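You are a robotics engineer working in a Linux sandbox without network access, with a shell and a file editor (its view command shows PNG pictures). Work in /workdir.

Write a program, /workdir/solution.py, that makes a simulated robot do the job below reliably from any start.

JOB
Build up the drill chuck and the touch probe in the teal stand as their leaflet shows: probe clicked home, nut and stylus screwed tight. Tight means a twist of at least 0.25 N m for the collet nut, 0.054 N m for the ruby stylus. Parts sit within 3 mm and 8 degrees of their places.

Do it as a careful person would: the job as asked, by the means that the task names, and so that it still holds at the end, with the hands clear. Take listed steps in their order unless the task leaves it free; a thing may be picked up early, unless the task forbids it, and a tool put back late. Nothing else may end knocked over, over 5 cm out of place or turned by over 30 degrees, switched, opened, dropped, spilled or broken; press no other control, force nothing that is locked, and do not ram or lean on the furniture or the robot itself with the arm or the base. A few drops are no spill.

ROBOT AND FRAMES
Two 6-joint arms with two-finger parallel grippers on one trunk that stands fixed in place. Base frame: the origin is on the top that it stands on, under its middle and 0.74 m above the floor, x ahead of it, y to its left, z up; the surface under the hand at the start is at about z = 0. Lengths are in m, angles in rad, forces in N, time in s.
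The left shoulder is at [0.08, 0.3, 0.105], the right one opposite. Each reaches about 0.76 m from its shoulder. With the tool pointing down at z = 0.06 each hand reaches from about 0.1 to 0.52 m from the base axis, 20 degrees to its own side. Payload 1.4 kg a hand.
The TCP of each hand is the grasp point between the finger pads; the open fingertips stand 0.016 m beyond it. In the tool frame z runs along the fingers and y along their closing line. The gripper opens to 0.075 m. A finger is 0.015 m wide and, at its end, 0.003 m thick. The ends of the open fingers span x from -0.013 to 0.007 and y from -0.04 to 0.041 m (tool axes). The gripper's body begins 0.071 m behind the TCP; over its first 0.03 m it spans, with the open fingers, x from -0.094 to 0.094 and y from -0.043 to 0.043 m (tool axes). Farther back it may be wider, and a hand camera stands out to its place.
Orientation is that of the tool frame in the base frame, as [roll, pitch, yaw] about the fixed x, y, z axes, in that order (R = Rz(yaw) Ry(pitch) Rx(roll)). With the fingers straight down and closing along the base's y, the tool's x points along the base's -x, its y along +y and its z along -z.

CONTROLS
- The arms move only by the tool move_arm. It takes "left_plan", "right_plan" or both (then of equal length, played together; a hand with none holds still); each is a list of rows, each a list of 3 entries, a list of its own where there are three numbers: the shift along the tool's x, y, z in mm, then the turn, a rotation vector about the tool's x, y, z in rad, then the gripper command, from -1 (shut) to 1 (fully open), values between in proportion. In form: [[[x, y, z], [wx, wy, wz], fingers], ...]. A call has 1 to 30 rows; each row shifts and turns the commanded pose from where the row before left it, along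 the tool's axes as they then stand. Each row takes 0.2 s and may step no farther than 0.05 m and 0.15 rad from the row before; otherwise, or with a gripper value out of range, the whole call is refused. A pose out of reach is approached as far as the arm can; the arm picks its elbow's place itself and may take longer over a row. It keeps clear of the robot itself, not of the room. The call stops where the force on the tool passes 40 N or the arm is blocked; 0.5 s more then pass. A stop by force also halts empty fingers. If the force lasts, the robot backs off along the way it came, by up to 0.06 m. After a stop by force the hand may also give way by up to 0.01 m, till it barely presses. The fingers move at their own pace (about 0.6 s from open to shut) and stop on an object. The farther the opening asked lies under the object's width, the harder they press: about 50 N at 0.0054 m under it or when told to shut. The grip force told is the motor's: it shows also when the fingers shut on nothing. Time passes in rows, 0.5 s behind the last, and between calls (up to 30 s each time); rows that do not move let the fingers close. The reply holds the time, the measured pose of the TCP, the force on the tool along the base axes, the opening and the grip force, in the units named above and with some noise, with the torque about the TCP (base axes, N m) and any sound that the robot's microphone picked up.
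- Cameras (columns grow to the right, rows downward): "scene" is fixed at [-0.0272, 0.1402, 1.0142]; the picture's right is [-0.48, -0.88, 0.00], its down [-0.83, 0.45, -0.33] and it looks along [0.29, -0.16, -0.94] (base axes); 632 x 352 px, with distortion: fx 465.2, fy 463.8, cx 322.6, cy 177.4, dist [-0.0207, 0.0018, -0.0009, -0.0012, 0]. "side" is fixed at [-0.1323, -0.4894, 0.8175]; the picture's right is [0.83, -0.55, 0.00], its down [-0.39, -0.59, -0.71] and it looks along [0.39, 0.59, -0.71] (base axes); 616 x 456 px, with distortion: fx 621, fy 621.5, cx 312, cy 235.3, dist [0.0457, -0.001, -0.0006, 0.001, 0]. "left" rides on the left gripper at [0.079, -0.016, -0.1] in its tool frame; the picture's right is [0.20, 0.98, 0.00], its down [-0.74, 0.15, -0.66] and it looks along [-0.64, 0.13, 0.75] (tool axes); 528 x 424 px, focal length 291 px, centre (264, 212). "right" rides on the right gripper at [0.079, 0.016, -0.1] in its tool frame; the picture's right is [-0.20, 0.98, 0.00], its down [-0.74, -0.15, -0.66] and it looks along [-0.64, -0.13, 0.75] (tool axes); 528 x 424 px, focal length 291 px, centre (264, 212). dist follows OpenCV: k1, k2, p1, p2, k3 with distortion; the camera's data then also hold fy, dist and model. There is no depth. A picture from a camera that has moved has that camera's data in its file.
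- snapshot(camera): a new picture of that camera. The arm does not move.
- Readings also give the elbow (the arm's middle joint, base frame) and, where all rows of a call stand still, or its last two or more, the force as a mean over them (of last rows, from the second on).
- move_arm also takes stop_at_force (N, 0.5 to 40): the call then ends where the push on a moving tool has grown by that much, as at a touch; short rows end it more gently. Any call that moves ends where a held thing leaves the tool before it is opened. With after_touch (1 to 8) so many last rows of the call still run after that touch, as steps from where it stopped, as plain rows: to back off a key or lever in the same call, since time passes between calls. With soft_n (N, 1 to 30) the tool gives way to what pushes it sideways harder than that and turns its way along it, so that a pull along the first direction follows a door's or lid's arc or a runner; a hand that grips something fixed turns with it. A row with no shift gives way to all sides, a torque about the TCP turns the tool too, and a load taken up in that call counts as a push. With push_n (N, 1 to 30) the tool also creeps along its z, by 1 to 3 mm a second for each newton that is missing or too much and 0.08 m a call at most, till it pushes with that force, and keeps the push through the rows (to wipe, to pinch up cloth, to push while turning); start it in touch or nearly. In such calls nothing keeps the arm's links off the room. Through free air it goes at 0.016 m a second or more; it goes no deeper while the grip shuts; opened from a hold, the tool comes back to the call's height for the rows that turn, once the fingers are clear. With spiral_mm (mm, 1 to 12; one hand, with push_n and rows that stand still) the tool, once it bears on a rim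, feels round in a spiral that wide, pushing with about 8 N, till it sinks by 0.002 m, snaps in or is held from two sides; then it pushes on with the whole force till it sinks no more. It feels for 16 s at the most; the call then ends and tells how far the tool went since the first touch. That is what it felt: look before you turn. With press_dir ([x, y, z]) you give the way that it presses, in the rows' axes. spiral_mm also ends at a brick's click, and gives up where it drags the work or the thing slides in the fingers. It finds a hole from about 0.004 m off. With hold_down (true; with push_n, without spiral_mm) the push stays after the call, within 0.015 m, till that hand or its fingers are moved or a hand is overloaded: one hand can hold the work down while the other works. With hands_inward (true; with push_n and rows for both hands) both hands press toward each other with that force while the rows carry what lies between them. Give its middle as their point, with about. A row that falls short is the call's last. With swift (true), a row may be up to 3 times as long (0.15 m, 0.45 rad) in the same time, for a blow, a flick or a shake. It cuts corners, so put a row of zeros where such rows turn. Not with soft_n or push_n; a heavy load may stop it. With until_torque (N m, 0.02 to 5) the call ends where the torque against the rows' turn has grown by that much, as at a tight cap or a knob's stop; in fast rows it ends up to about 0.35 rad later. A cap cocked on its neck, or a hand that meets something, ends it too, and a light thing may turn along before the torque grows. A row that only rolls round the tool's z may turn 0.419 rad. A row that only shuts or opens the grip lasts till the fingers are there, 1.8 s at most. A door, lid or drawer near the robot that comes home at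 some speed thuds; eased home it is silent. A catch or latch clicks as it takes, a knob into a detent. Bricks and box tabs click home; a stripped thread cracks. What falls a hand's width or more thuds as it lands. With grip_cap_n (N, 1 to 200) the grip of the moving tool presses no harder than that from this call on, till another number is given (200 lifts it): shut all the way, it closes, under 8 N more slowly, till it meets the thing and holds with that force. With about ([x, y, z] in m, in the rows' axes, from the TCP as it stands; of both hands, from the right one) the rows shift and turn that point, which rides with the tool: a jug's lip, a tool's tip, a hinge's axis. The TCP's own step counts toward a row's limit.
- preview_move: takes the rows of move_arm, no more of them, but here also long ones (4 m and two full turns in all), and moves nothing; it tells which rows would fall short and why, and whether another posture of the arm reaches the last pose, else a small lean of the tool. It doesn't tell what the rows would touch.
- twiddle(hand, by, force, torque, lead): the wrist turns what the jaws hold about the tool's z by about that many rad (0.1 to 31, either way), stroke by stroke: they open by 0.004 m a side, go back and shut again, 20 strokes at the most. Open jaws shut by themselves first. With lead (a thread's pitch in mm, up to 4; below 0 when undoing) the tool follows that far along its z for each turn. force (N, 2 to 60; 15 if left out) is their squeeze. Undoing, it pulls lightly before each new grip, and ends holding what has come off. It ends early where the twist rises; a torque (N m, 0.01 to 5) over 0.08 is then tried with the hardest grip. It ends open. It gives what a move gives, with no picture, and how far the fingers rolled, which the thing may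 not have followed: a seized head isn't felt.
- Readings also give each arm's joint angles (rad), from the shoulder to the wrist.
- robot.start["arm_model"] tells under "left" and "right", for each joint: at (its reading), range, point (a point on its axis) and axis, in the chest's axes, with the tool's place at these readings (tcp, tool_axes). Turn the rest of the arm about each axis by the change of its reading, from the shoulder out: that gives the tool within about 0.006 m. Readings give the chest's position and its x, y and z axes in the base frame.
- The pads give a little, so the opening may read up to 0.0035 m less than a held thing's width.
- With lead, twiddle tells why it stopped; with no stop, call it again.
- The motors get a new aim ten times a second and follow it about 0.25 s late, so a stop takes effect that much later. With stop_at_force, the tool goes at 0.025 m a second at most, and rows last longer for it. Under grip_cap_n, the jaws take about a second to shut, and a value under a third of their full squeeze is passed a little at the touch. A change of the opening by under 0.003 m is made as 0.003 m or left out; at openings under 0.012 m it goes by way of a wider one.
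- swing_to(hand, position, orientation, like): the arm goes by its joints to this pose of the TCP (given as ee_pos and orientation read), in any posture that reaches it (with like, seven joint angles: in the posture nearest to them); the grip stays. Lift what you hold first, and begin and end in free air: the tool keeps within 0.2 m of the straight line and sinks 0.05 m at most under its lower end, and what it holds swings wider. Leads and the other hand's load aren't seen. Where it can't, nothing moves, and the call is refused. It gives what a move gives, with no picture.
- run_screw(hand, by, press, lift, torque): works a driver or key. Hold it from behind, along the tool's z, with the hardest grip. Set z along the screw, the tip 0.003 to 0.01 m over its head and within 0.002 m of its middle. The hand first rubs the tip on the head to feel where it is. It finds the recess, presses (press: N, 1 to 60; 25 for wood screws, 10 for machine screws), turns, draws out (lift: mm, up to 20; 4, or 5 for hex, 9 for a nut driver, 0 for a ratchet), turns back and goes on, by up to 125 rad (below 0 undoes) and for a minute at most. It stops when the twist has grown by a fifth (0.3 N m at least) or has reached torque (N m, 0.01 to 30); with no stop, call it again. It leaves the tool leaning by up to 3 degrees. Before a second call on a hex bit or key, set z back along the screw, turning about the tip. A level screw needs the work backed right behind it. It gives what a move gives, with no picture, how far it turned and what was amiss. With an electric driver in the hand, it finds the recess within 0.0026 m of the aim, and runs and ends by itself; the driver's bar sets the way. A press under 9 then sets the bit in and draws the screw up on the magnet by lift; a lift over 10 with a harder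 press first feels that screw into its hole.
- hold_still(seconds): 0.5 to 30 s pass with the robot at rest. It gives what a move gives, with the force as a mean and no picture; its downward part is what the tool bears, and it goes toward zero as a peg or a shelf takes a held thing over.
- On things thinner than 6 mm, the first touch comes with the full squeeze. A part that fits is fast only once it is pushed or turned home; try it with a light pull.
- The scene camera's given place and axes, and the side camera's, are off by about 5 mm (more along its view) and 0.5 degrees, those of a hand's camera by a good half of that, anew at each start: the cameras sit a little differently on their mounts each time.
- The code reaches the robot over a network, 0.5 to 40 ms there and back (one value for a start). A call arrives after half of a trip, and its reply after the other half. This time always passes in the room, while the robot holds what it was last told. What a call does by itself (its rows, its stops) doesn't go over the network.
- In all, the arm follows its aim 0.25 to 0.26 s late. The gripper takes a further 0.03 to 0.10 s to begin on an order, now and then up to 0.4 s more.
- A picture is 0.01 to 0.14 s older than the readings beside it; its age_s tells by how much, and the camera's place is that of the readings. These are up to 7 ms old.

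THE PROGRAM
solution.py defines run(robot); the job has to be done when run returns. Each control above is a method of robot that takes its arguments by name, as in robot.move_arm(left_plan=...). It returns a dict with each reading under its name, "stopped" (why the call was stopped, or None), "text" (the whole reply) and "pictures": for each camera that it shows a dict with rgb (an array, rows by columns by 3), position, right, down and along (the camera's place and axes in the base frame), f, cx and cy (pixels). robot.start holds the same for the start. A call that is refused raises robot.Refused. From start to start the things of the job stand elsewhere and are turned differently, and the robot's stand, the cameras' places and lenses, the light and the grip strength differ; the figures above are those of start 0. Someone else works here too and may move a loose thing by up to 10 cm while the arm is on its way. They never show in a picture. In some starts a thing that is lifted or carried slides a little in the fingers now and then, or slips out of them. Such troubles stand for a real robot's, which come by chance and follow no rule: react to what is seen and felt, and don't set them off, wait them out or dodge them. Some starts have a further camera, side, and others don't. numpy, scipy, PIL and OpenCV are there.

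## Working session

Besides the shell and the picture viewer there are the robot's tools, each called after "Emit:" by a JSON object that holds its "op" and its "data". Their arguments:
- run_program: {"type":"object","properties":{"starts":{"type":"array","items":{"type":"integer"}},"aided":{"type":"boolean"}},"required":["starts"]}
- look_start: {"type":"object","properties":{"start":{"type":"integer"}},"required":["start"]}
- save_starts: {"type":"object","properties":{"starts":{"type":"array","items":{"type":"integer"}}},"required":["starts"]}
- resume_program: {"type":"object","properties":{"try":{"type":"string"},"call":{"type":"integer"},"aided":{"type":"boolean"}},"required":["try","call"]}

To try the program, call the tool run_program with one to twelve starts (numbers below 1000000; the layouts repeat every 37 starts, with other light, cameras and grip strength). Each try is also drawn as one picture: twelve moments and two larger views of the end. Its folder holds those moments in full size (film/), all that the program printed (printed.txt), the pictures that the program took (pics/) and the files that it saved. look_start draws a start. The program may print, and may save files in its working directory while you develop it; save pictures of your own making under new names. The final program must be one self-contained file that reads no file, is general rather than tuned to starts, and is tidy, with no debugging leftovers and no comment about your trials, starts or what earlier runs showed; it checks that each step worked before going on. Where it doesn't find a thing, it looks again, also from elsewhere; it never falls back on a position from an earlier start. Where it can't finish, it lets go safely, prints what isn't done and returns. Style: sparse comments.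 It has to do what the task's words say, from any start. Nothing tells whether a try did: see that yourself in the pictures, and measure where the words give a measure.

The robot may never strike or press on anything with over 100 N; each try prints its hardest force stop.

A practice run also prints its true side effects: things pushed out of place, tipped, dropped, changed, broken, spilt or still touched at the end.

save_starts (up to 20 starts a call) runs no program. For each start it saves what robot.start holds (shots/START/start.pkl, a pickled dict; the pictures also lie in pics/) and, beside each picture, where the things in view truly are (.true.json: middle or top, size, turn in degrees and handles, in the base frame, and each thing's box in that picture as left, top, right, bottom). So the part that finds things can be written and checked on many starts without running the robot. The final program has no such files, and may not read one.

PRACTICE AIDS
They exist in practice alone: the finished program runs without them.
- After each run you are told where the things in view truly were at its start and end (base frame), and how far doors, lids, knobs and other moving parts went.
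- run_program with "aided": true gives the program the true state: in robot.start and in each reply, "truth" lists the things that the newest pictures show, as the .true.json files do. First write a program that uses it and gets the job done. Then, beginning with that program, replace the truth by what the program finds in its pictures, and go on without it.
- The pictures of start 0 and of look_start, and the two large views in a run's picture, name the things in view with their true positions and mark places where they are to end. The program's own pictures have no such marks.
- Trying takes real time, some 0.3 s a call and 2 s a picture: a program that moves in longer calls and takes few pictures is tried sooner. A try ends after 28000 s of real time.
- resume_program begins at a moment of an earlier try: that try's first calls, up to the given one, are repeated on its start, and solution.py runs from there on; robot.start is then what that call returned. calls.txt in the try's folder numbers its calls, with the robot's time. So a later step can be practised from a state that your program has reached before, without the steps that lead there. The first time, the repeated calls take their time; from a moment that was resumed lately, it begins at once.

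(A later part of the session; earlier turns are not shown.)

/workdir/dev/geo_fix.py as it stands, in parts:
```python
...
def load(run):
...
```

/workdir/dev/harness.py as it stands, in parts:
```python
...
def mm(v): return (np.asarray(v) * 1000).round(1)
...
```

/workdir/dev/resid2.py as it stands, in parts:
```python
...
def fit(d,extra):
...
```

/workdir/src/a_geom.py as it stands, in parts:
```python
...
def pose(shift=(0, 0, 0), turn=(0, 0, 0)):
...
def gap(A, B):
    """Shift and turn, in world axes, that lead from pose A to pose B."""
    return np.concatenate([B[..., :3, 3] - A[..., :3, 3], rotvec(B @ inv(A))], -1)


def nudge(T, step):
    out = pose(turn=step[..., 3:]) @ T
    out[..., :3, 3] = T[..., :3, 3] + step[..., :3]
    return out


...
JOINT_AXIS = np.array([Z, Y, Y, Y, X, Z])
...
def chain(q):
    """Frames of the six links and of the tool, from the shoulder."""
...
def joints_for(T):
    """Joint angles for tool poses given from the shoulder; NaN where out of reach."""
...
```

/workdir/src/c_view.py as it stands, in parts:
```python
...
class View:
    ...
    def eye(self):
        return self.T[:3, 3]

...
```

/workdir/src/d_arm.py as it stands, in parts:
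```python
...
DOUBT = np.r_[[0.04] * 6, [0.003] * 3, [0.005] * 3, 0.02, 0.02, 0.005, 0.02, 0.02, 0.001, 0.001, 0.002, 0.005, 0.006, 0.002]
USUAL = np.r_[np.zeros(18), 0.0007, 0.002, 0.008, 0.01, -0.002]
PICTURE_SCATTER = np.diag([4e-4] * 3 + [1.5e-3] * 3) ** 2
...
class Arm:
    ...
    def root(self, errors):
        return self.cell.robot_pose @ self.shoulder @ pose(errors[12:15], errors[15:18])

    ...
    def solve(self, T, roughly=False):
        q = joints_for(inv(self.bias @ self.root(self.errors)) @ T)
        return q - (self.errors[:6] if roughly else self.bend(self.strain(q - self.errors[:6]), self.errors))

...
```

```bash
cd /workdir/dev && cat > t3.py <<'E'
from resid2 import *
D=pickle.load(open('D3.pkl','rb'))
d=D[0];name,root,mount,q,st,T,dr,tau=d
for e in '0123456': c,x,r=fit(d,[e]);print(e,round(c),mm(x[:6]),mm(x[6:17]),mm(x[23:]))
c,x,r=fit(d,[])
qt=joints_for(inv(root@pose(x[12:15],x[15:18]))@T@inv(nudge(mount,x[6:12])))
o=np.argsort(q[:,0])
for i in o: print(i,q[i].round(2),mm(qt[i]-q[i]).round(),dr[i].round(),tau[i,1:].round(1),mm(r[i]).round())
E
python t3.py
```

```text
0 3758 [   2.6    0.1   -4.7 -159.1  -21.6   -3.5] [  1.3   3.4   2.4   6.6   4.1  -1.1 -31.5   8.6   3.6   8.1  -4.2] [-7.   2.  12.9 18.3 -9.5  0.7]
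1 3692 [   3.6   -7.9  -10.4 -152.1  -24.7   -1.4] [  1.2   3.3   4.    6.7   3.9  -1.1 -34.1   7.1   3.7  25.2 -10.9] [38.   5.6 13.5  2.4 -2.  -0.2]
2 3726 [   7.2   -1.7   -3.9 -158.1  -26.2   -2.3] [  1.3   3.4   1.8   6.7   4.1  -1.1 -31.9   9.    5.1  25.8 -12.9] [ 0.2  1.2 -6.9  3.1 -1.  -3.8]
3 3572 [   7.2   -9.8    1.9 -118.9   -9.4    0. ] [  1.3   3.4   3.9   6.5   3.7  -1.1 -33.7   7.7   4.4  26.9 -11.7] [ 39.    3.2  -2.8 -11.6 -29.7 -12.5]
4 3730 [   4.3   -5.   -12.  -132.4  -17.9   -2.4] [  1.4   3.4   1.7   6.7   3.9  -1.1 -32.    9.    5.5  25.6 -12.7] [ 16.8  -0.3 -26.2  -4.5 -20.7  -1.9]
5 3743 [   3.4    0.7   -7.3 -158.7  -16.3   -3.9] [  1.3   3.4   1.5   6.5   4.   -1.1 -32.1   9.    4.5  27.8 -16.8] [  2.4  -5.9 -14.5  -4.1   2.8  -1. ]
6 3757 [   3.3    0.1   -4.8 -159.   -21.5   -2.4] [  0.5   1.9   1.3   0.5   0.5  -0.6 -32.2   8.8   4.9  26.3 -13.7] [ -5.2  19.3 -13.6  -6.1   3.6  -0.6]
11 [ 0.15 -0.95  0.65 -0.26  0.79 -1.99] [  20.  -17.   15. -161.  -49.  -15.] [-1. -1.  1.  1.  1. -1.] [-2.   4.   0.6 -0.3  0. ] [-2.  1. -1. -4. -5. -0.]
5 [ 0.16 -0.22  0.31 -0.28  0.73 -0.21] [  11.    6.   12. -162.  -44.   -5.] [-1.  1.  1.  1.  1. -1.] [ 2.6  4.3  0.2 -0.3  0. ] [-0.  1. -0. -5. -8.  3.]
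28 [ 0.16 -0.48  0.42 -0.21  0.67  1.43] [  15.    0.   15. -159.  -45.   -5.] [-1.  1. -1.  1. -1.  1.] [ 0.8  4.2  0.3 -0.3  0. ] [-0.  1.  0. -8. -3.  5.]
21 [ 0.17  0.08  0.17 -0.4   0.94 -1.76] [   5.   13.    5. -156.  -47.   -0.] [-1.  1.  1. -1.  1. -1.] [ 4.9  4.3  0.2 -0.4  0. ] [ -1.   1.   2.  -6. -12.   0.]
14 [ 0.19 -0.35  0.58 -0.55  1.06 -1.43] [   5.   10.   12. -161.  -43.    2.] [-1.  1.  1. -1.  1. -1.] [ 1.9  4.5  0.3 -0.4 -0. ] [ 0.  0. -1. -2. -7.  2.]
24 [ 0.28  0.1   0.12 -0.19  0.92 -0.43] [   4.    8.   13. -165.  -41.   -5.] [-1.  1. -1.  1. -1.  1.] [ 4.9  4.1 -0.  -0.4 -0. ] [ -1.  -0.   1.   2. -12.  -1.]
27 [ 0.31 -0.49  0.67 -0.96  1.03 -0.9 ] [   1.   10.   16. -161.  -32.    6.] [-1. -1.  1. -1.  1. -1.] [ 1.3  4.8  0.7 -0.3 -0. ] [ 1. -0. -2.  0. -7.  3.]
13 [ 0.33 -0.47  0.46 -0.18  0.54 -0.93] [   8.    5.   12. -162.  -37.   -6.] [-1.  1.  1.  1.  1. -1.] [ 0.8  4.2  0.2 -0.2  0. ] [ 0.  1. -0. -2. -2. -0.]
23 [ 0.4  -0.64  0.66 -0.7   0.75 -0.62] [  -1.    4.   18. -161.  -26.    2.] [-1. -1.  1. -1.  1. -1.] [ 0.3  4.7  0.7 -0.3 -0. ] [ 1. -0. -1.  3. -2.  3.]
26 [ 0.5  -0.41  0.26 -0.4   0.39  1.91] [   2.   15.    7. -147.  -26.   -4.] [-1.  1. -1.  1.  1.  1.] [ 1.4  4.4  0.6 -0.2  0. ] [ 1.  0. -2. -4. 11. -1.]
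15 [ 0.52 -0.31  0.28 -0.3   0.55  0.51] [   1.    6.   14. -159.  -30.   -4.] [ 1.  1. -1.  1. -1.  1.] [ 2.   4.3  0.4 -0.2  0. ] [ 0.  0. -0.  3.  0. -1.]
8 [ 0.54 -0.81  0.53 -0.3   0.36  1.69] [ -26.  -11.   15. -151.    8.    2.] [-1. -1.  1. -1.  1.  1.] [-1.3  4.1  0.7 -0.1 -0. ] [-1. -2. -3. 20. 11. -1.]
7 [ 0.58 -0.22  0.14 -0.26  0.35  0.33] [   5.   11.    9. -153.  -31.   -2.] [-1.  1. -1. -1.  1. -1.] [ 2.6  4.3  0.4 -0.2  0. ] [ 0. -0.  1. -3.  0.  2.]
3 [ 0.64 -0.1   0.03 -0.31  0.38  1.87] [   5.   16.    4. -146.  -31.   -3.] [-1.  1. -1.  1.  1.  1.] [ 3.6  4.3  0.5 -0.2  0. ] [ 0. -0.  0. -6.  4. -0.]
29 [ 0.72 -0.36  0.21 -0.33  0.34 -0.42] [  -0.    8.   14. -157.  -22.   -4.] [ 1.  1. -1. -1. -1. -1.] [ 1.7  4.3  0.6 -0.1  0. ] [ 0.  0.  0.  3.  5. -1.]
1 [ 0.82  0.03 -0.02 -0.32  0.23 -0.87] [   5.   14.    9. -154.  -32.   -1.] [-1.  1. -1.  1.  1. -1.] [ 4.6  4.4  0.4 -0.1  0. ] [ 0. -0.  0. -2. -6. -0.]
2 [ 0.85 -0.57  0.52 -0.43  0.22 -1.67] [  -5.    7.   10. -152.  -16.   -6.] [ 1. -1.  1. -1. -1. -1.] [ 0.5  4.5  0.6 -0.1  0. ] [ 2.  0.  1.  2. 11. -3.]
20 [ 0.86 -0.31  0.18 -0.39  0.28 -1.31] [   4.    9.   10. -154.  -27.   -5.] [-1. -1. -1. -1.  1. -1.] [ 2.1  4.4  0.6 -0.1  0. ] [ 0.  0.  0. -0.  2. -2.]
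9 [ 0.91  0.24 -0.54 -0.24  0.12 -1.48] [   6.   19.    5. -149.  -37.   -4.] [ 1.  1. -1.  1. -1. -1.] [ 5.8  4.1  0.6 -0.1  0. ] [-1.  0.  0. -6. -8. -5.]
10 [ 0.92 -0.49  0.29 -0.46 -0.1   1.48] [   6.    6.   12. -147.  -22.   -9.] [ 1. -1.  1. -1. -1.  1.] [0.9 4.4 0.8 0.  0. ] [-1.  0. -1. -6.  7. -2.]
12 [ 0.97 -0.58  0.32 -0.22 -0.15 -0.62] [  -3.    3.   11. -152.   -4.   -4.] [ 1.  1. -1.  1. -1.  1.] [0.  4.1 0.6 0.1 0. ] [-1.  0.  1.  2. 13.  3.]
22 [ 0.99  0.03 -0.13 -0.25  0.03  1.89] [  -0.   23.   -3. -139.  -21.   -4.] [ 1.  1. -1. -1. -1.  1.] [ 4.5  4.3  0.4 -0.   0. ] [ 1. -0.  1. -8.  7. -3.]
19 [ 1.06 -0.22  0.19 -0.16 -0.16  1.84] [   5.   17.    3. -142.  -15.   -5.] [ 0.  1.  1.  1. -1.  1.] [ 2.5  4.2  0.2  0.1 -0. ] [  0.   0.  -1. -11.  10.  -0.]
18 [ 1.21 -0.45  0.23 -0.25 -0.14 -1.22] [  -3.    9.    7. -148.   -4.   -8.] [-1. -1.  1.  1. -1. -1.] [0.9 4.2 0.6 0.1 0. ] [-0.  0.  2. -3. 17.  0.]
17 [ 1.25 -0.2   0.12 -0.31 -0.13 -0.66] [   4.    8.   15. -154.  -14.   -6.] [-1.  1. -1.  1.  1. -1.] [2.9 4.3 0.5 0.1 0. ] [-1. -1.  0. -2.  6.  0.]
0 [ 1.29 -0.9   0.63 -0.37 -0.66  1.02] [ -79.  -32.   31. -219.   34.   67.] [ 1. -1.  1. -1. -1.  1.] [-1.6  4.2  0.7  0.2 -0. ] [  6.  -4.  -0.  24. -20. -13.]
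4 [ 1.35 -0.33  0.33 -0.29 -0.49  0.4 ] [   3.   10.   15. -151.  -10.   -4.] [ 1. -1.  1.  1. -1. -1.] [1.9 4.3 0.4 0.2 0. ] [ -0.  -0.  -0. -11.   4.   1.]
25 [ 1.37 -0.78  0.5  -0.42 -0.34 -1.43] [ -11.   -4.   15. -156.   -5.  -18.] [ 1. -1.  1. -1. -1. -1.] [-0.9  4.3  0.8  0.1 -0. ] [  2.   1.   2.   9.  16. -15.]
6 [ 1.73 -0.64  0.5  -0.22 -0.7   1.73] [  22.    2.   16. -144.  -14.  -17.] [ 1. -1.  1.  1. -1.  1.] [-0.3  4.2  0.4  0.3  0. ] [-3.  1. -1. -9. -3.  7.]
16 [ 1.92 -0.89  0.79 -0.67 -0.92  1.84] [  43.  -15.   33. -182.  -45.   17.] [ 1. -1.  1. -1. -1.  1.] [-1.2  4.6  0.7  0.3  0. ] [ -6.  -0.   1.  15. -28.  17.]
```

```bash
cd /workdir/dev && cat > resid4.py <<'E'
from lib import *
from scipy.optimize import least_squares
D=pickle.load(open('D3.pkl','rb'))+pickle.load(open('D2.pkl','rb'));sg=np.sqrt(np.diag(PICTURE_SCATTER))
def fit(d,extra,mode=1):
    name,root,mount,q,st,T,dr,tau=d
    F={'dir':(dr,.01),'sign':(np.tanh(tau/.02),.01),'scale':(q-[0,0,0,-1,0,0],.02),'sin':(np.sin(q),.02),'cos':(np.cos(q),.02),'sin2':(np.sin(2*q),.01),'cos2':(np.cos(2*q),.01)}
    pr=np.r_[DOUBT*np.r_[[1.5]*6,[1]*6,1,1,4,1,1,20,[1]*5],.008,.008,.01,sum([[F[e][1]]*6 for e in extra],[])];x0=np.r_[USUAL,np.zeros(3+6*len(extra))]
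    def res(x):
        q1=q if mode==0 else joints_for(pose(x[12:15],x[15:18])@chain(q)[-1])
        qq=q1+x[:6]+(x[18:23]*st)@np.eye(6)[[1,2,3,4,0]]
        for i,e in enumerate(extra): qq=qq+F[e][0]*x[26+6*i:][:6]
        M=pose([x[23],x[24],0],x[25]*Z)@root
        if mode==0: M=M@pose(x[12:15],x[15:18])
        return gap(M@chain(qq)[-1]@nudge(mount,x[6:12]),T)
    o=least_squares(lambda z:np.r_[(res(x0+z*pr)/sg).ravel(),z],0*x0,max_nfev=12);return 2*o.cost,x0+o.x*pr,res(x0+o.x*pr)
if __name__=='__main__':
    for d in D:
        c0=fit(d,[],0)[0];c,x,r=fit(d,[]);print(d[0],len(d[3]),round(c0),round(c),mm(x[:6]).round(),mm(x[12:18]).round(),mm(x[18:26]))
E
python resid4.py
```

```text
start31r 30 3759 3768 [  16.   -2.    4. -162.  -19.   -6.] [  8.  10.   5.  23. -14.   2.] [  2.9   3.1   3.4  59.5  -1.  -35.5  -4.1 -13.7]
_start4r 30 316 296 [-6. -0. -4. 62. -2. 22.] [ 11.  -3.  -3.   2. -12.  -1.] [ 0.9  2.6  4.7 12.5 -1.7 13.4  4.4  6.2]
_start0l 8 43 43 [-9. -3. 15. 32. 20. 10.] [  9.   0.   3.   3. -14.  -1.] [ 1.1  1.8  8.3 11.4 -3.1  3.1 -2.4 -0.6]
_start0r 7 26 22 [ -4.   1.  -2.  55.  -4. -22.] [ 14.   3.  -3.   0. -14.  -0.] [ 0.8  0.8  7.1 16.5 -1.8 -2.7 -4.3 -0.3]
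start14l 8 34 29 [ 3.  4. 13. 21. -0. 46.] [  9.  12.   3.   0. -16.   0.] [ 1.   1.4  8.8 13.6 -1.9  2.8 -2.1  1.1]
start14r 7 25 25 [ -2.   2.  -8. -34.  34.  41.] [-1.  5.  1. -8. -5. -0.] [-0.1  1.9  5.4 10.9 -1.8  0.2  0.8 -0.2]
_start1l 7 74 74 [ -4.  -5.  -4. -74.  -0.  18.] [-5. -1.  2.  7. -8. -0.] [  2.1   2.2  11.4   8.6  -2.3 -15.2  -0.8   5.6]
_start1r 7 45 43 [ -4.   4.  11. -20.  27.  16.] [ -4.  -6.   1.  -4. -26.  -0.] [ 1.1  0.8  7.5 12.8 -1.8 -0.6  1.6 -0.9]
start10l 8 67 62 [  8.   9.  -0.  31. -13.  73.] [  2.  -4.  -2.   5. -21.   1.] [ 1.1  2.   1.4  4.3 -1.3  1.1  9.1 -2.9]
start10r 7 73 70 [  2.  -7.   0.  34.  15. -41.] [ 13.   1.  -3. -10. -13.   0.] [ 1.2  0.8  4.1  9.2 -2.7 -5.2 -1.3 -2.6]
start16l 8 89 82 [  3.  11. -19. -18. -15.  21.] [ -8.   1.  -4.  -1. -25.   0.] [ 2.9  2.7 -4.7  3.  -1.6 -7.4 -1.4 -0.3]
start16r 2 3 3 [-20.   9.  17.  30. -24.  10.] [ -6.   4.   8.  -2. -10.  -2.] [ 0.5  1.9  7.6 10.1 -2.6 -1.1  0.8 -1.9]
start22l 8 181 148 [  5.   6. -32.  80. -22.  17.] [ 16.   1.  -5.   1. -16.   0.] [  1.6   4.3   3.3  29.4  -2.7   3.6 -10.1   1.9]
start22r 7 31 31 [-9. 17.  1. 56. 20. 25.] [ 12.  -4.  -3.  -4. -28.  -1.] [ 0.8  0.8  9.   8.5 -2.4  1.6 -6.3  2.6]
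start27l 8 87 78 [ -4.   2.  -6. -94. -17. -68.] [ -1.   5.   2.   2. -18.  -0.] [  2.2   2.2   6.9  10.3  -1.9 -11.2 -10.3   8.1]
start27r 7 35 34 [ -9. -12.   2.  40.  18.  75.] [ 8.  0. -3. -2.  0. -1.] [ 1.   0.7  5.5  4.6 -2.9  4.1 -3.3  2.8]
start29l 8 129 112 [ -0.  -8.  -2.  21.  18. -21.] [ 10.   5.   3.  -2. -10.  -0.] [ 2.6  5.8 19.7 10.   3.2  3.  -7.4  1.2]
start29r 7 35 27 [ 21.  -4.   9.   5. -69.  -1.] [  9.   9.  -2.   1. -18.   2.] [ 1.1  0.8  7.3  6.1 -1.5  0.2 -5.7  2.5]
_start3l 8 59 42 [-3. 18. 10. 34. 26. 83.] [ 16.  -6.   0.  -3. -34.  -0.] [ 0.8  2.5  5.1 14.7 -3.7  1.2  3.7 -1.7]
_start3r 7 69 61 [-14.   4.  -6. -22.  58.   8.] [ -5.  -7.  -2.  -2. -20.  -2.] [ 1.2  1.9 -2.1 18.  -2.3  3.1  1.   1.1]
start31l 8 35 37 [ 13.  -1. -10.  11. -57. -32.] [  5.   1.  -1.   7. -10.   1.] [ 0.8  1.9  9.7 10.5 -2.7  3.2 11.8 -5. ]
start31r 7 1011 1072 [  18.  -43.   19. -151.  -77.   -3.] [-18.  18.   7.  10.  45.   2.] [  0.2  -0.9   9.4 -26.    9.6 -14.   -3.6  -4.5]
_start4l 8 77 75 [  4.   3. -31.  31. -10.  13.] [ 14.  -1.  -4.   2. -14.   0.] [ 1.9  4.8  3.4 19.8 -3.   2.5  1.3 -1.2]
numpy/linalg/_linalg.py:2431: RuntimeWarning: invalid value encountered in det
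  r = _umath_linalg.det(a, signature=signature)
Traceback (most recent call last):
  File "/workdir/dev/resid4.py", line 18, in <module>
    c0=fit(d,[],0)[0];c,x,r=fit(d,[]);print(d[0],len(d[3]),round(c0),round(c),mm(x[:6]).round(),mm(x[12:18]).round(),mm(x[18:26]))
                            ~~~^^^^^^
  File "/workdir/dev/resid4.py", line 15, in fit
    o=least_squares(lambda z:np.r_[(res(x0+z*pr)/sg).ravel(),z],0*x0,max_nfev=12);return 2*o.cost,x0+o.x*pr,res(x0+o.x*pr)
  File "/workdir/dev/resid4.py", line 15, in <lambda>
    o=least_squares(lambda z:np.r_[(res(x0+z*pr)/sg).ravel(),z],0*x0,max_nfev=12);return 2*o.cost,x0+o.x*pr,res(x0+o.x*pr)
                                    ~~~^^^^^^^^^
  File "/workdir/dev/resid4.py", line 14, in res
    return gap(M@chain(qq)[-1]@nudge(mount,x[6:12]),T)
  File "/workdir/src/a_geom.py", line 58, in gap
    return np.concatenate([B[..., :3, 3] - A[..., :3, 3], rotvec(B @ inv(A))], -1)
                                                          ~~~~~~^^^^^^^^^^^^
  File "/workdir/src/a_geom.py", line 53, in rotvec
    return Rotation.from_matrix(T[..., :3, :3].reshape(-1, 3, 3)).as_rotvec().reshape(T.shape[:-2] + (3,))
           ~~~~~~~~~~~~~~~~~~~~^^^^^^^^^^^^^^^^^^^^^^^^^^^^^^^^^^
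  File "scipy/spatial/transform/_rotation.pyx", line 1159, in scipy.spatial.transform._rotation.Rotation.from_matrix
numpy.linalg.LinAlgError: SVD did not converge
```

```bash
cd /workdir/dev && cat > resid5.py <<'E'
from lib import *
from scipy.optimize import least_squares
D=pickle.load(open('D3.pkl','rb'))+pickle.load(open('D2.pkl','rb'));sg=np.sqrt(np.diag(PICTURE_SCATTER))
def fit(d,extra):
    name,root,mount,q,st,T,dr,tau=d
    F={'dir':(dr,.01),'sign':(np.tanh(tau/.02),.01),'scale':(q-[0,0,0,-1,0,0],.02),'sin':(np.sin(q),.02),'cos':(np.cos(q),.02),'sin2':(np.sin(2*q),.01),'cos2':(np.cos(2*q),.01)}
    P={'affine':[.05]*9,'sep':[.06]*6,'world':[.1]*3,'tool':[.02]*3+[.1]*3,'lin':[]}
    prs=[P[e] if e in P else [F[e][1]]*6 for e in extra];ix=23+np.r_[0,np.cumsum([len(p) for p in prs])].astype(int)
    pr=np.r_[DOUBT*np.r_[[2]*6,[1]*6,1,1,4,1,1,20,[1]*5],sum(prs,[])];x0=np.r_[USUAL,np.zeros(len(pr)-23)]
    def res(x):
        E={e:x[ix[i]:ix[i+1]] for i,e in enumerate(extra)}
        qq=q+x[:6]+(x[18:23]*st)@np.eye(6)[[1,2,3,4,0]]
        for e in extra:
            if e in F: qq=qq+F[e][0]*E[e]
        M=chain(qq)[-1]
        if 'lin' in E: M0=chain(q)[-1];M=nudge(M0,gap(M0,chain(q+.01*(qq-q))[-1])*100)
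        if 'sep' in E: M[:,:3,3]=chain(qq+E['sep'])[-1][:,:3,3]
        if 'affine' in E: M[:,:3,3]+=(M[:,:3,3]-[.25,.1,.1])@E['affine'].reshape(3,3).T
        if 'world' in E: M=nudge(M,np.r_[0,0,0,E['world']])
        if 'tool' in E: M=M@pose(E['tool'][:3],E['tool'][3:])
        return gap(root@pose(x[12:15],x[15:18])@M@nudge(mount,x[6:12]),T)
    o=least_squares(lambda z:np.r_[(res(x0+z*pr)/sg).ravel(),z],0*x0,max_nfev=12);return 2*o.cost,x0+o.x*pr,res(x0+o.x*pr)
if __name__=='__main__':
    for d in D[:2]:
      for ex in ([],['lin'],['affine'],['sep'],['world'],['tool'],['affine','sep','world','tool'],['sign','dir','sin','cos','sin2','cos2']):
        c,x,r=fit(d,ex);print(d[0],ex,round(c),mm(x[:6]).round(),mm(x[12:18]).round(),mm(x[18:23]),mm(x[23:]).round())
E
python resid5.py
```

```text
start31r [] 3756 [   3.    0.   -4. -159.  -22.   -4.] [-32.   9.   5.  26. -14.   0.] [ 3.2  4.1  5.5 47.9 -1.2] []
start31r ['lin'] 3746 [ -27.   -1.  -13. -152.  -23.   13.] [-32.   9.   5.  26. -15.  30.] [ 3.5  4.8  7.1 51.2 -1.2] []
start31r ['affine'] 3631 [   2.    0.  -11. -161.  -21.   -2.] [-32.   7.   6.  24. -13.   0.] [ 3.3  6.   3.5 44.4 -1.4] [  6.  -3. -14.  -1.   5.  -8.   0.  13. -17.]
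start31r ['sep'] 3739 [   2.  -20.  -23. -122.  -20.   -2.] [-32.   8.   4.  26. -14.   0.] [ 3.2  4.5  4.4 48.  -1.3] [  4.  18.  17. -39.  -2. -46.]
start31r ['world'] 3709 [   4.    2.  -12. -160.  -21.   -2.] [-32.   9.   3.  35. -17.   0.] [ 3.4  5.5  4.4 46.5 -1.2] [-9.  4. -2.]
start31r ['tool'] 3751 [   3.    0.   -4. -159.  -22.   -2.] [-32.   9.   5.  26. -14.   0.] [ 3.2  4.2  5.5 48.  -1.2] [2. 3. 3. 7. 4. 0.]
start31r ['affine', 'sep', 'world', 'tool'] 3592 [   8.  -22.  -22. -126.  -20.  134.] [-30.   3.  11.  10. -10.   0.] [ 3.4  4.9  3.9 43.3 -1.4] [ 11.   6. -23. -14.   7. -30.   4.  28. -10.   6.  23.  23. -35.  -5. 124.  12.  -3.  -6.   1.  14.   4.   6.   4. 137.]
start31r ['sign', 'dir', 'sin', 'cos', 'sin2', 'cos2'] 2060 [  85.  -37.   22. -181.  -54.   -6.] [-30.   8.   9.  23. -18.   5.] [ 3.6  5.7 24.2 31.   1.1] [  -0.   -1.    0.    3.    4.    0.   -2.   -0.    0.    2.   -0.   -1.  -49.   28.   14.   27.   42.    2. -110.   30.  -11.    6.   32.   -5.   25.  -24.  -10.    1.  -22.   -1.   28.    1.   -0.
   -0.    9.    6.]
_start4r [] 316 [-0. -0. -4. 62.  1. 21.] [ 27.   0.  -4.   2. -12.  -0.] [ 0.9  2.5  4.9 16.5 -1.7] []
_start4r ['lin'] 311 [ 6. -2. -2. 62.  1. 20.] [ 27.   0.  -3.   2. -11.  -6.] [ 1.   2.4  5.4 16.6 -1.7] []
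_start4r ['affine'] 292 [-1.  1. -2. 60.  1. 22.] [ 26.   1.  -3.   2. -11.  -0.] [ 0.8  2.4  4.3 16.5 -1.7] [-1.  1. -3.  7.  1. -0.  0.  1.  5.]
_start4r ['sep'] 309 [-2.  7.  3. 47. -0. 23.] [ 27.   0.  -4.   3. -10.  -0.] [ 1.   2.8  4.6 16.5 -1.7] [  2.  -7.  -9.  16.   2. -17.]
_start4r ['world'] 312 [ 0.  0. -7. 63.  1. 22.] [ 27.   0.  -4.   4. -11.   0.] [ 1.   3.   4.3 15.7 -1.7] [-2.  0. -2.]
_start4r ['tool'] 312 [-0. -0. -4. 62.  1.  8.] [ 27.   0.  -4.   2. -12.  -0.] [ 0.9  2.5  4.9 16.2 -1.7] [  2.   2.  -5.  -2.  -4. -14.]
_start4r ['affine', 'sep', 'world', 'tool'] 282 [-3.  8.  4. 46. -0.  8.] [25.  1. -1.  1. -2. -0.] [ 0.8  2.4  4.4 16.2 -1.7] [ -3.  -3. -14.   9.   2.  -3.  10.   4.   4.  -2.  -6.  -8.  15.   3.  -1.   1.  -9.   2.   2.   2.  -5.  -2.  -4. -16.]
_start4r ['sign', 'dir', 'sin', 'cos', 'sin2', 'cos2'] 231 [-4. -1.  4. 47. -4. 20.] [ 27.  -0.  -1.   2. -12.  -0.] [ 0.6  2.6 10.2 10.5  0.8] [-0.  0.  0.  1.  0. -0. -3.  0.  0. -0.  0. -1.  7. 18.  9.  0.  6.  1. -0.  5. -3.  4.  6.  1. -2. -8. -4.  0. -6. -1.  2. -2. -0.  3. -0.  0.]
```

```bash
cd /workdir/dev && cat > resid6.py <<'E'
from lib import *
from scipy.optimize import least_squares
D=pickle.load(open('D3.pkl','rb'))+pickle.load(open('D2.pkl','rb'));sg=np.sqrt(np.diag(PICTURE_SCATTER))
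def jac(q):
    F=chain(q);p=F[-1][:,:3,3];J=np.zeros((len(q),6,6))
    for j in range(6):
        a=F[j][:,:3,:3]@JOINT_AXIS[j];J[:,:3,j]=np.cross(a,p-F[j][:,:3,3]);J[:,3:,j]=a
    return J,p
def fit(d,mode,pos=False,tilt=True):
    name,root,mount,q,st,T,dr,tau=d
    pr=np.r_[DOUBT*np.r_[[2]*6,[1]*6,2,2,4,1 if tilt else 1e-3,1 if tilt else 1e-3,20 if tilt else 1e-3,[1]*5],.005,.005,.008,2,2];x0=np.r_[USUAL,0,0,0,np.log(.03),np.log(.3)]
    def res(x):
        dq=x[:6]+(x[18:23]*st)@np.eye(6)[[1,2,3,4,0]];lam=np.exp(x[26]);W=np.r_[1,1,1,[np.exp(x[27])]*3]
        def corr(q):
            J,p=jac(q);c=np.hstack([x[12:15]+np.cross(x[15:18],p),np.tile(x[15:18],(len(q),1))])
            if pos: J=J[:,:3];c=c[:,:3]
            else: J=J*W[:,None];c=c*W
            return (J.swapaxes(1,2)@np.linalg.solve(J@J.swapaxes(1,2)+lam**2*np.eye(J.shape[1]),c[...,None]))[...,0]
        if mode==0: qq=q+dq+corr(q)
        if mode==1: qq=q+dq+corr(q+dq)
        if mode==2:
            qq=q+dq
            for _ in range(6): qq=q+dq+corr(qq)
        return gap(pose([x[23],x[24],0],x[25]*Z)@root@chain(qq)[-1]@nudge(mount,x[6:12]),T)
    o=least_squares(lambda z:np.r_[(res(x0+z*pr)/sg).ravel(),z],0*x0,max_nfev=25);return 2*o.cost,x0+o.x*pr,res(x0+o.x*pr)
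if __name__=='__main__':
    for d in D[:2]:
      for mode in (0,1,2):
       for pos in (False,True):
        c,x,r=fit(d,mode,pos);print(d[0],mode,pos,round(c),mm(x[:6]).round(),mm(x[12:18]).round(),mm(x[18:26]),np.exp(x[26:]))
E
python resid6.py
```

```text
start31r 0 False 1171 [   8.    4.  -29. -144.  -28.    6.] [-33.   1.   3.  11. -12.  -9.] [ 1.4  6.3  2.6  0.7 -0.2  1.2  9.  -3.7] [0.0181 2.6561]
start31r 0 True 4666 [  12.    6.   -5. -156.  -27.   -6.] [-4. -0.  5.  2.  3.  7.] [  0.4   1.2   0.6 -13.2  -0.2 -26.1   3.  -19.9] [0.0634 0.3   ]
start31r 1 False 2437 [ -10.    1.   -8. -153.  -16.   -2.] [-26.   3.   2.  13. -10.  14.] [ 1.7  2.4  4.  33.1 -1.  -5.7  6.4 -7.5] [0.0111 0.1496]
start31r 1 True 4568 [   3.    7.  -10. -155.  -29.   -2.] [-3. -0.  4.  5. -1. 19.] [  0.6   2.1   0.8 -12.   -0.4 -26.4   3.  -20.2] [0.0109 0.3   ]
start31r 2 False 3620 [ -46.    9.  -20. -148.  -29.   -4.] [ -7.   1.  -1.  22. -12.  66.] [  1.9   3.2  -1.2  12.9  -1.5 -22.1   4.8 -18.8] [0.0384 0.1091]
start31r 2 True 4570 [   4.    8.   -9. -154.  -29.   -3.] [-2.  0.  4.  8. -2. 18.] [  0.9   2.3   0.8 -10.3  -0.3 -26.4   2.9 -20.2] [0.0117 0.3   ]
_start4r 0 False 257 [-8. -1. -2. 62.  0. 22.] [ 18.   3.  -3.   0. -13.  -0.] [ 0.8  2.2  5.3 14.4 -1.8  6.9 -0.8  6.8] [0.0044 0.4269]
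_start4r 0 True 476 [-9. -2. 11. 50. -3. 25.] [  2.  -0.  -0.   5. -14.  -8.] [ 1.2  2.8  2.4  5.5 -1.8 18.5  3.5 15.7] [0.186 0.3  ]
_start4r 1 False 299 [-7. -2. -1. 62.  3. 21.] [ 16.  -0.  -4.  -1. -12.  -1.] [ 0.8  1.9  5.1 18.3 -1.7  8.5  2.   6.9] [0.0081 0.904 ]
_start4r 1 True 488 [-8. -4. 10. 51. -3. 24.] [  1.   0.  -0.   1. -10. -10.] [ 1.1  2.4  2.2  4.9 -1.6 18.5  3.3 15.8] [0.0324 0.3   ]
_start4r 2 False 317 [-13.  -2.  -6.  66.   1.  21.] [  4.   2.  -5.   2. -12.  -4.] [ 0.9  2.5  4.9 16.5 -1.7 17.7  2.2 15.7] [0.0628 1.5918]
_start4r 2 True 489 [-8. -4. 10. 51. -3. 24.] [  1.   0.  -0.   1. -10. -10.] [ 1.1  2.3  2.2  5.  -1.6 18.5  3.3 15.8] [0.0397 0.3   ]
```

```bash
cd /workdir/dev && cat > t4.py <<'E'
from resid6 import *
d=D[0];name,root,mount,q,st,T,dr,tau=d
c,x,r=fit(d,0)
qt=joints_for(inv(pose([x[23],x[24],0],x[25]*Z)@root)@T@inv(nudge(mount,x[6:12])))
J,p=jac(q);sv=np.linalg.svd(J)[1][:,-1];F=chain(q)
for i in np.argsort(sv): print(i,q[i].round(2),sv[i].round(3),np.hypot(*F[4][i,:2,3]).round(3),mm(qt[i]-q[i]).round(),mm(r[i]).round())
E
python t4.py
```

```text
11 [ 0.15 -0.95  0.65 -0.26  0.79 -1.99] 0.033 0.061 [  48. -139.   -6.  -66.  -47.  -61.] [-1. -0.  0.  2. -5. -0.]
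0 [ 1.29 -0.9   0.63 -0.37 -0.66  1.02] 0.046 0.077 [ 342.   23.  -61.   90. -259. -357.] [  0.  -3.  -1.  10.   1. -28.]
16 [ 1.92 -0.89  0.79 -0.67 -0.92  1.84] 0.052 0.105 [ 313.  134.  -86.   87. -255. -341.] [-3. -0. -0.  2. -7. 10.]
8 [ 0.54 -0.81  0.53 -0.3   0.36  1.69] 0.058 0.087 [ 175. -126.   11. -106. -121. -156.] [-1. -0. -1.  7. -1. -1.]
6 [ 1.73 -0.64  0.5  -0.22 -0.7   1.73] 0.068 0.123 [ 279.   86.  -65.   51. -131. -333.] [-1.  0. -1. -6.  4.  2.]
25 [ 1.37 -0.78  0.5  -0.42 -0.34 -1.43] 0.068 0.102 [ 316.    4.  -36.  -28. -245. -261.] [  2.   2.  -0.  -2.   4. -14.]
14 [ 0.19 -0.35  0.58 -0.55  1.06 -1.43] 0.069 0.205 [  25. -146.   80. -131.  -29.  -46.] [ 0.  0.  0. -1. -0.  2.]
9 [ 0.91  0.24 -0.54 -0.24  0.12 -1.48] 0.078 0.336 [  82.  -81.   76. -153.  -78.  -63.] [ 0.  1.  1. -3. -2. -2.]
27 [ 0.31 -0.49  0.67 -0.96  1.03 -0.9 ] 0.082 0.199 [  44. -146.   71. -136.  -52.  -62.] [ 1. -0.  0.  2. -2.  4.]
23 [ 0.4  -0.64  0.66 -0.7   0.75 -0.62] 0.085 0.156 [  73. -142.   48. -116.  -66.  -74.] [ 1. -0. -0.  1. -1.  4.]
28 [ 0.16 -0.48  0.42 -0.21  0.67  1.43] 0.086 0.159 [  25. -131.   48.  -93.  -28.  -26.] [ 0.  0. -0. -2. -1.  2.]
12 [ 0.97 -0.58  0.32 -0.22 -0.15 -0.62] 0.09 0.131 [ 208.  -58.   -4.  -68. -122. -178.] [-0. -0.  0. -0.  4.  4.]
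13 [ 0.33 -0.47  0.46 -0.18  0.54 -0.93] 0.095 0.16 [  57. -133.   53. -112.  -34.  -62.] [ 0. -0. -1. -0. -1. -0.]
21 [ 0.17  0.08  0.17 -0.4   0.94 -1.76] 0.102 0.305 [  16. -130.  120. -162.  -25.  -22.] [ 0.  1.  1. -2. -1.  1.]
2 [ 0.85 -0.57  0.52 -0.43  0.22 -1.67] 0.104 0.154 [ 158.  -96.   25. -115. -104. -139.] [ 1.  0. -0. -2. -0. -1.]
24 [ 0.28  0.1   0.12 -0.19  0.92 -0.43] 0.104 0.297 [  30. -137.  128. -183.  -24.  -41.] [-1.  0.  0. -2. -3.  1.]
5 [ 0.16 -0.22  0.31 -0.28  0.73 -0.21] 0.108 0.225 [  19. -128.   80. -122.  -24.  -19.] [ 0.  0.  0. -0. -1.  2.]
18 [ 1.21 -0.45  0.23 -0.25 -0.14 -1.22] 0.111 0.163 [ 193.  -32.  -10.  -86. -115. -166.] [ 0. -0.  1. -2.  6.  3.]
22 [ 0.99  0.03 -0.13 -0.25  0.03  1.89] 0.115 0.291 [  96.  -63.   39. -125.  -65.  -87.] [ 1. -0.  1. -3.  4. -2.]
15 [ 0.52 -0.31  0.28 -0.3   0.55  0.51] 0.116 0.205 [  73. -122.   65. -144.  -52.  -80.] [ 0. -0. -0. -0. -2. -3.]
26 [ 0.5  -0.41  0.26 -0.4   0.39  1.91] 0.116 0.186 [  75. -104.   41. -113.  -61.  -71.] [ 2.  0. -1.  1. 10. -1.]
10 [ 0.92 -0.49  0.29 -0.46 -0.1   1.48] 0.117 0.17 [ 164.  -67.    9.  -81. -132. -122.] [-1.  1.  0. -2. -0.  2.]
4 [ 1.35 -0.33  0.33 -0.29 -0.49  0.4 ] 0.119 0.201 [ 166.   -6.  -18.  -44.  -81. -171.] [ 0. -0. -1. -0.  4.  2.]
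29 [ 0.72 -0.36  0.21 -0.33  0.34 -0.42] 0.124 0.195 [ 107.  -99.   45. -134.  -77.  -96.] [ 1. -0. -0. -0.  1.  0.]
3 [ 0.64 -0.1   0.03 -0.31  0.38  1.87] 0.124 0.261 [  76. -102.   70. -144.  -57.  -71.] [-0.  0.  1. -3.  3. -1.]
1 [ 0.82  0.03 -0.02 -0.32  0.23 -0.87] 0.124 0.296 [  84.  -93.   74. -152.  -59.  -73.] [-0. -0.  0. -0. -5.  2.]
7 [ 0.58 -0.22  0.14 -0.26  0.35  0.33] 0.13 0.227 [  77. -108.   61. -133.  -53.  -71.] [ 0. -0.  1. -2. -0.  1.]
20 [ 0.86 -0.31  0.18 -0.39  0.28 -1.31] 0.131 0.211 [ 122.  -86.   39. -136.  -94. -100.] [-0.  0. -0. -2. -4.  2.]
17 [ 1.25 -0.2   0.12 -0.31 -0.13 -0.66] 0.136 0.235 [ 142.  -37.    9. -109.  -86. -121.] [-0. -1.  0.  2.  1.  4.]
19 [ 1.06 -0.22  0.19 -0.16 -0.16  1.84] 0.139 0.219 [ 139.  -53.   17.  -93.  -57. -131.] [-0.  0. -0. -2.  3.  1.]
```

```bash
cd /workdir/dev && cat > resid7.py <<'E'
from resid6 import *
def fit(d,mode,imp,extra=0):
    name,root,mount,q,st,T,dr,tau=d
    pr=np.r_[DOUBT*np.r_[[2]*6,[1]*6,2,2,4,1,1,2,[1]*5],.005,.005,.008,2,2,.01,.01];x0=np.r_[USUAL,0,0,0,np.log(.01),np.log(.3),0,0]
    def res(x):
        dq=x[:6]+(x[18:23]*st)@np.eye(6)[[1,2,3,4,0]];lam=np.exp(x[26]);W=np.r_[1,1,1,[np.exp(x[27])]*3]
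        if extra: dq=dq+np.tanh(tau/.1)*[0,x[28],0,0,x[29],0]
        def corr(q):
            J,p=jac(q);c=np.hstack([x[12:15]+np.cross(x[15:18],p),np.tile(x[15:18],(len(q),1))]);base=dq
            if mode==1: c=c+(J@dq[...,None])[...,0];base=0
            if mode==2: c=gap(chain(q)[-1],pose(x[12:15],x[15:18])@chain(q+dq)[-1]);base=0
            if mode==3: c=-gap(chain(q)[-1],pose(-x[12:15],-x[15:18])@chain(q-dq)[-1]);base=0
            J=J*W[:,None];c=c*W
            return base+(J.swapaxes(1,2)@np.linalg.solve(J@J.swapaxes(1,2)+lam**2*np.eye(6),c[...,None]))[...,0]
        qq=q+corr(q)
        if imp:
            for _ in range(8): qq=.3*qq+.7*(q+corr(qq))
        return gap(pose([x[23],x[24],0],x[25]*Z)@root@chain(qq)[-1]@nudge(mount,x[6:12]),T)
    o=least_squares(lambda z:np.r_[(res(x0+z*pr)/sg).ravel(),z],0*x0,max_nfev=30);return 2*o.cost,x0+o.x*pr,res(x0+o.x*pr)
if __name__=='__main__':
    for d in D[:2]:
      for mode in (0,1,2,3):
       for imp in (0,1):
        c,x,r=fit(d,mode,imp,1);print(d[0],mode,imp,round(c),mm(x[:6]).round(),mm(x[12:18]).round(),mm(x[18:26]),np.exp(x[26:28]),mm(x[28:]))
E
python resid7.py
```

```text
start31r 0 0 1152 [  -1.    4.  -20. -147.  -28.    7.] [-33.   1.   3.  12. -13.  -0.] [ 1.1  4.6  3.9  3.7 -0.3  1.   8.9 -3.9] [0.0187 2.7729] [ 1.9 -0.2]
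start31r 0 1 3587 [  13.    5.   10. -158.  -24.    0.] [ -9.   3.   2.  24. -12.   2.] [  1.5  -0.9   4.6  30.3  -1.5 -20.8   3.9 -16.7] [0.0467 0.161 ] [ 4.5 -1.4]
start31r 1 0 1149 [  -3.    4.  -22. -146.  -28.    9.] [-33.   1.   3.  12. -13.  -0.] [ 1.1  5.   3.7  3.8 -0.3  0.3  8.8 -2.2] [0.019  2.3608] [ 1.8 -0.2]
start31r 1 1 3504 [  36.   -3.   19. -167.  -19.   -3.] [  5.  -3.   7.  29. -17.   0.] [  2.6   1.1   9.9  49.   -1.3 -27.2   4.5 -35.2] [0.0028 0.6511] [5.6 2. ]
start31r 2 0 1219 [  -5.    7.  -12. -154.  -28.    9.] [-33.   1.   3.  11. -12.  -0.] [ 0.8  4.3  1.1 -0.9 -0.4 -1.   8.7  0.4] [0.0187 2.0454] [ 1.9 -0.2]
start31r 2 1 3650 [  19.   -1.   35. -178.  -24.  -25.] [  1.   1.   8.  26. -15.   0.] [  2.   -0.4   5.4  38.6  -1.7 -29.3   4.  -14.7] [0.0402 0.7074] [5.1 2.1]
start31r 3 0 1171 [ -19.    2.  -30. -139.  -28.    5.] [-33.   1.   3.  11. -14.  -0.] [ 1.3  5.5  5.9  7.9 -0.1 -3.  12.7 13. ] [0.0195 2.6455] [ 1.7 -0.2]
start31r 3 1 3675 [  -2.   -4.    4. -154.  -20.   18.] [  4.  -2.   6.  29. -19.   0.] [  2.8   1.6  13.1  50.5  -0.9 -36.1  11.6   2.3] [0.0034 1.5968] [5.4 2.8]
_start4r 0 0 250 [-8. -1. -1. 62.  0. 22.] [ 18.   2.  -3.   1. -13.  -0.] [ 0.9  2.   5.8  8.4 -1.9  7.3 -0.2  6.9] [0.0039 0.4072] [0.2 2. ]
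_start4r 0 1 302 [-16.  -1.  -6.  66.   2.  21.] [  4.   2.  -4.   3. -13.  -0.] [ 1.   2.6  5.6  8.3 -1.9 17.6  2.3 15.4] [0.0603 1.4504] [-0.3  3. ]
_start4r 1 0 250 [-8. -1. -1. 62.  0. 22.] [ 18.   2.  -3.   1. -13.  -0.] [ 0.9  2.   5.8  8.4 -1.9  7.3 -0.2  6.9] [0.0035 0.36  ] [0.2 2. ]
_start4r 1 1 308 [-14.  -1.  -2.  62.   1.  21.] [  7.   2.  -4.   4. -13.  -0.] [ 1.1  2.3  6.2  7.8 -1.9 15.5  0.9 13.5] [0.0227 0.9453] [-0.   3.3]
_start4r 2 0 262 [-6.  0. -2. 62. -0. 20.] [ 17.   2.  -3.   2. -14.  -0.] [ 0.8  2.1  5.3  8.3 -1.8  8.4 -0.9  4.5] [0.0037 0.4087] [0.3 2.2]
_start4r 2 1 316 [-11.   1.  -4.  63.   1.  22.] [  8.   2.  -4.   4. -14.  -0.] [ 1.1  2.4  5.8  7.6 -1.9 15.7  0.2 10.4] [0.0212 1.0485] [0.1 3.5]
_start4r 3 0 244 [-7. -2.  0. 62.  0. 23.] [ 18.   2.  -3.   1. -12.  -0.] [ 0.9  1.9  6.1  8.4 -1.9  7.4 -0.2  5.8] [0.0036 0.2836] [0.  1.7]
_start4r 3 1 307 [-12.  -2.  -1.  62.   2.  21.] [  6.   2.  -3.   3. -12.  -0.] [ 1.1  2.2  6.5  7.9 -2.  17.   0.9 11.3] [0.0251 0.7914] [-0.1  3. ]
```

```bash
cd /workdir/dev && cat > t4.py <<'E'
from resid7 import *
d=D[0];J,p=jac(d[3]);sv=np.linalg.svd(J)[1][:,-1];k=sv>.075
d2=d[:3]+tuple(a[k] for a in d[3:])
for mode in (0,2,3):
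    c,x,r=fit(d2,mode,0,1);print(k.sum(),round(c),mm(x[:6]).round(),mm(x[6:12]),mm(x[12:18]).round(),mm(x[18:26]),np.exp(x[26:28]),mm(x[28:]))
name,root,mount,q,st,T,dr,tau=d2
c,x,r=fit(d2,0,0,1)
for i in np.argsort(q[:,5]): print(i,q[i].round(2),dr[i].round(),mm(r[i]).round(1))
E
python t4.py
```

```text
23 184 [  -1.    2.    7. -154.  -26.    4.] [ 1.5  3.6 -0.6  4.   1.7 -1.2] [-33.   2.   5.  10. -17.  -0.] [ 1.   1.3  7.1  3.4 -1.7  3.   8.8 -2.3] [0.0108 0.1503] [0.2 2.9]
23 223 [  -4.    3.   15. -162.  -27.    2.] [ 1.8  3.   0.6  4.1  1.8 -4.5] [-32.   2.   5.  10. -16.  -0.] [ 0.8  0.9  4.8  1.  -1.7  0.2  8.2  0.4] [0.0144 0.1802] [1.4 3.2]
23 203 [  -7.    1.   -3. -146.  -26.    4.] [ 1.3  3.8 -1.6  3.9  1.7 -0.7] [-35.   2.   5.   8. -17.  -0.] [ 1.2  1.8  9.1  4.1 -1.4  4.  10.3  3.5] [0.0095 0.3678] [-1.5  3.2]
15 [ 0.17  0.08  0.17 -0.4   0.94 -1.76] [-1.  1.  1. -1.  1. -1.] [ 0.6  0.4  0.3  1.2  0.9 -0.2]
1 [ 0.85 -0.57  0.52 -0.43  0.22 -1.67] [ 1. -1.  1. -1. -1. -1.] [-0.2  0.1  0.2 -1.7  0.2 -0.3]
6 [ 0.91  0.24 -0.54 -0.24  0.12 -1.48] [ 1.  1. -1.  1. -1. -1.] [-0.3  0.5  0.2 -0.  -1.9 -0.1]
14 [ 0.86 -0.31  0.18 -0.39  0.28 -1.31] [-1. -1. -1. -1.  1. -1.] [-0.1 -0.   0.1 -0.8 -2.7  0.6]
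12 [ 1.21 -0.45  0.23 -0.25 -0.14 -1.22] [-1. -1.  1.  1. -1. -1.] [ 0.4 -0.1  1.2 -1.3  3.9 -0.2]
9 [ 0.33 -0.47  0.46 -0.18  0.54 -0.93] [-1.  1.  1.  1.  1. -1.] [-0.2 -0.3 -0.4 -0.1 -0.1 -0.6]
20 [ 0.31 -0.49  0.67 -0.96  1.03 -0.9 ] [-1. -1.  1. -1.  1. -1.] [ 0.6  0.   0.   1.9 -1.7  3. ]
0 [ 0.82  0.03 -0.02 -0.32  0.23 -0.87] [-1.  1. -1.  1.  1. -1.] [ 0.  -0.2 -0.1 -0.1 -2.6  0.6]
11 [ 1.25 -0.2   0.12 -0.31 -0.13 -0.66] [-1.  1. -1.  1.  1. -1.] [-0.  -0.4 -0.1  1.8 -0.7  0.4]
8 [ 0.97 -0.58  0.32 -0.22 -0.15 -0.62] [ 1.  1. -1.  1. -1.  1.] [-0.2 -0.4  0.4 -1.6 -0.1  1.2]
17 [ 0.4  -0.64  0.66 -0.7   0.75 -0.62] [-1. -1.  1. -1.  1. -1.] [ 0.4 -0.2 -0.2  0.4 -1.7  2.9]
18 [ 0.28  0.1   0.12 -0.19  0.92 -0.43] [-1.  1. -1.  1. -1.  1.] [-0.9  0.2 -0.1  0.3 -1.5 -0.3]
22 [ 0.72 -0.36  0.21 -0.33  0.34 -0.42] [ 1.  1. -1. -1. -1. -1.] [ 0.5 -0.3 -0.2 -0.1  0.1 -0.1]
4 [ 0.16 -0.22  0.31 -0.28  0.73 -0.21] [-1.  1.  1.  1.  1. -1.] [ 0.1  0.1 -0.1  0.  -0.2  1.8]
5 [ 0.58 -0.22  0.14 -0.26  0.35  0.33] [-1.  1. -1. -1.  1. -1.] [ 0.2 -0.3  0.2 -1.4 -0.7  0. ]
3 [ 1.35 -0.33  0.33 -0.29 -0.49  0.4 ] [ 1. -1.  1.  1. -1. -1.] [ 0.1  0.2 -0.4 -0.3  0.2 -0.5]
10 [ 0.52 -0.31  0.28 -0.3   0.55  0.51] [ 1.  1. -1.  1. -1.  1.] [-0.2 -0.1 -0.3  0.6 -2.4 -2.9]
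21 [ 0.16 -0.48  0.42 -0.21  0.67  1.43] [-1.  1. -1.  1. -1.  1.] [-0.7  0.  -0.  -0.8 -2.9 -0.1]
7 [ 0.92 -0.49  0.29 -0.46 -0.1   1.48] [ 1. -1.  1. -1. -1.  1.] [-1.1  0.5  0.5 -1.  -3.8 -2.2]
13 [ 1.06 -0.22  0.19 -0.16 -0.16  1.84] [ 0.  1.  1.  1. -1.  1.] [-0.3  0.   0.2 -1.1 -0.  -1.3]
2 [ 0.64 -0.1   0.03 -0.31  0.38  1.87] [-1.  1. -1.  1.  1.  1.] [-0.2  0.2 -0.2  0.1  2.5 -2.2]
16 [ 0.99  0.03 -0.13 -0.25  0.03  1.89] [ 1.  1. -1. -1. -1.  1.] [ 0.3  0.3  0.2 -0.5  3.  -1.2]
19 [ 0.5  -0.41  0.26 -0.4   0.39  1.91] [-1.  1. -1.  1.  1.  1.] [ 1.1 -0.1 -1.2  2.7  7.5 -2.9]
```

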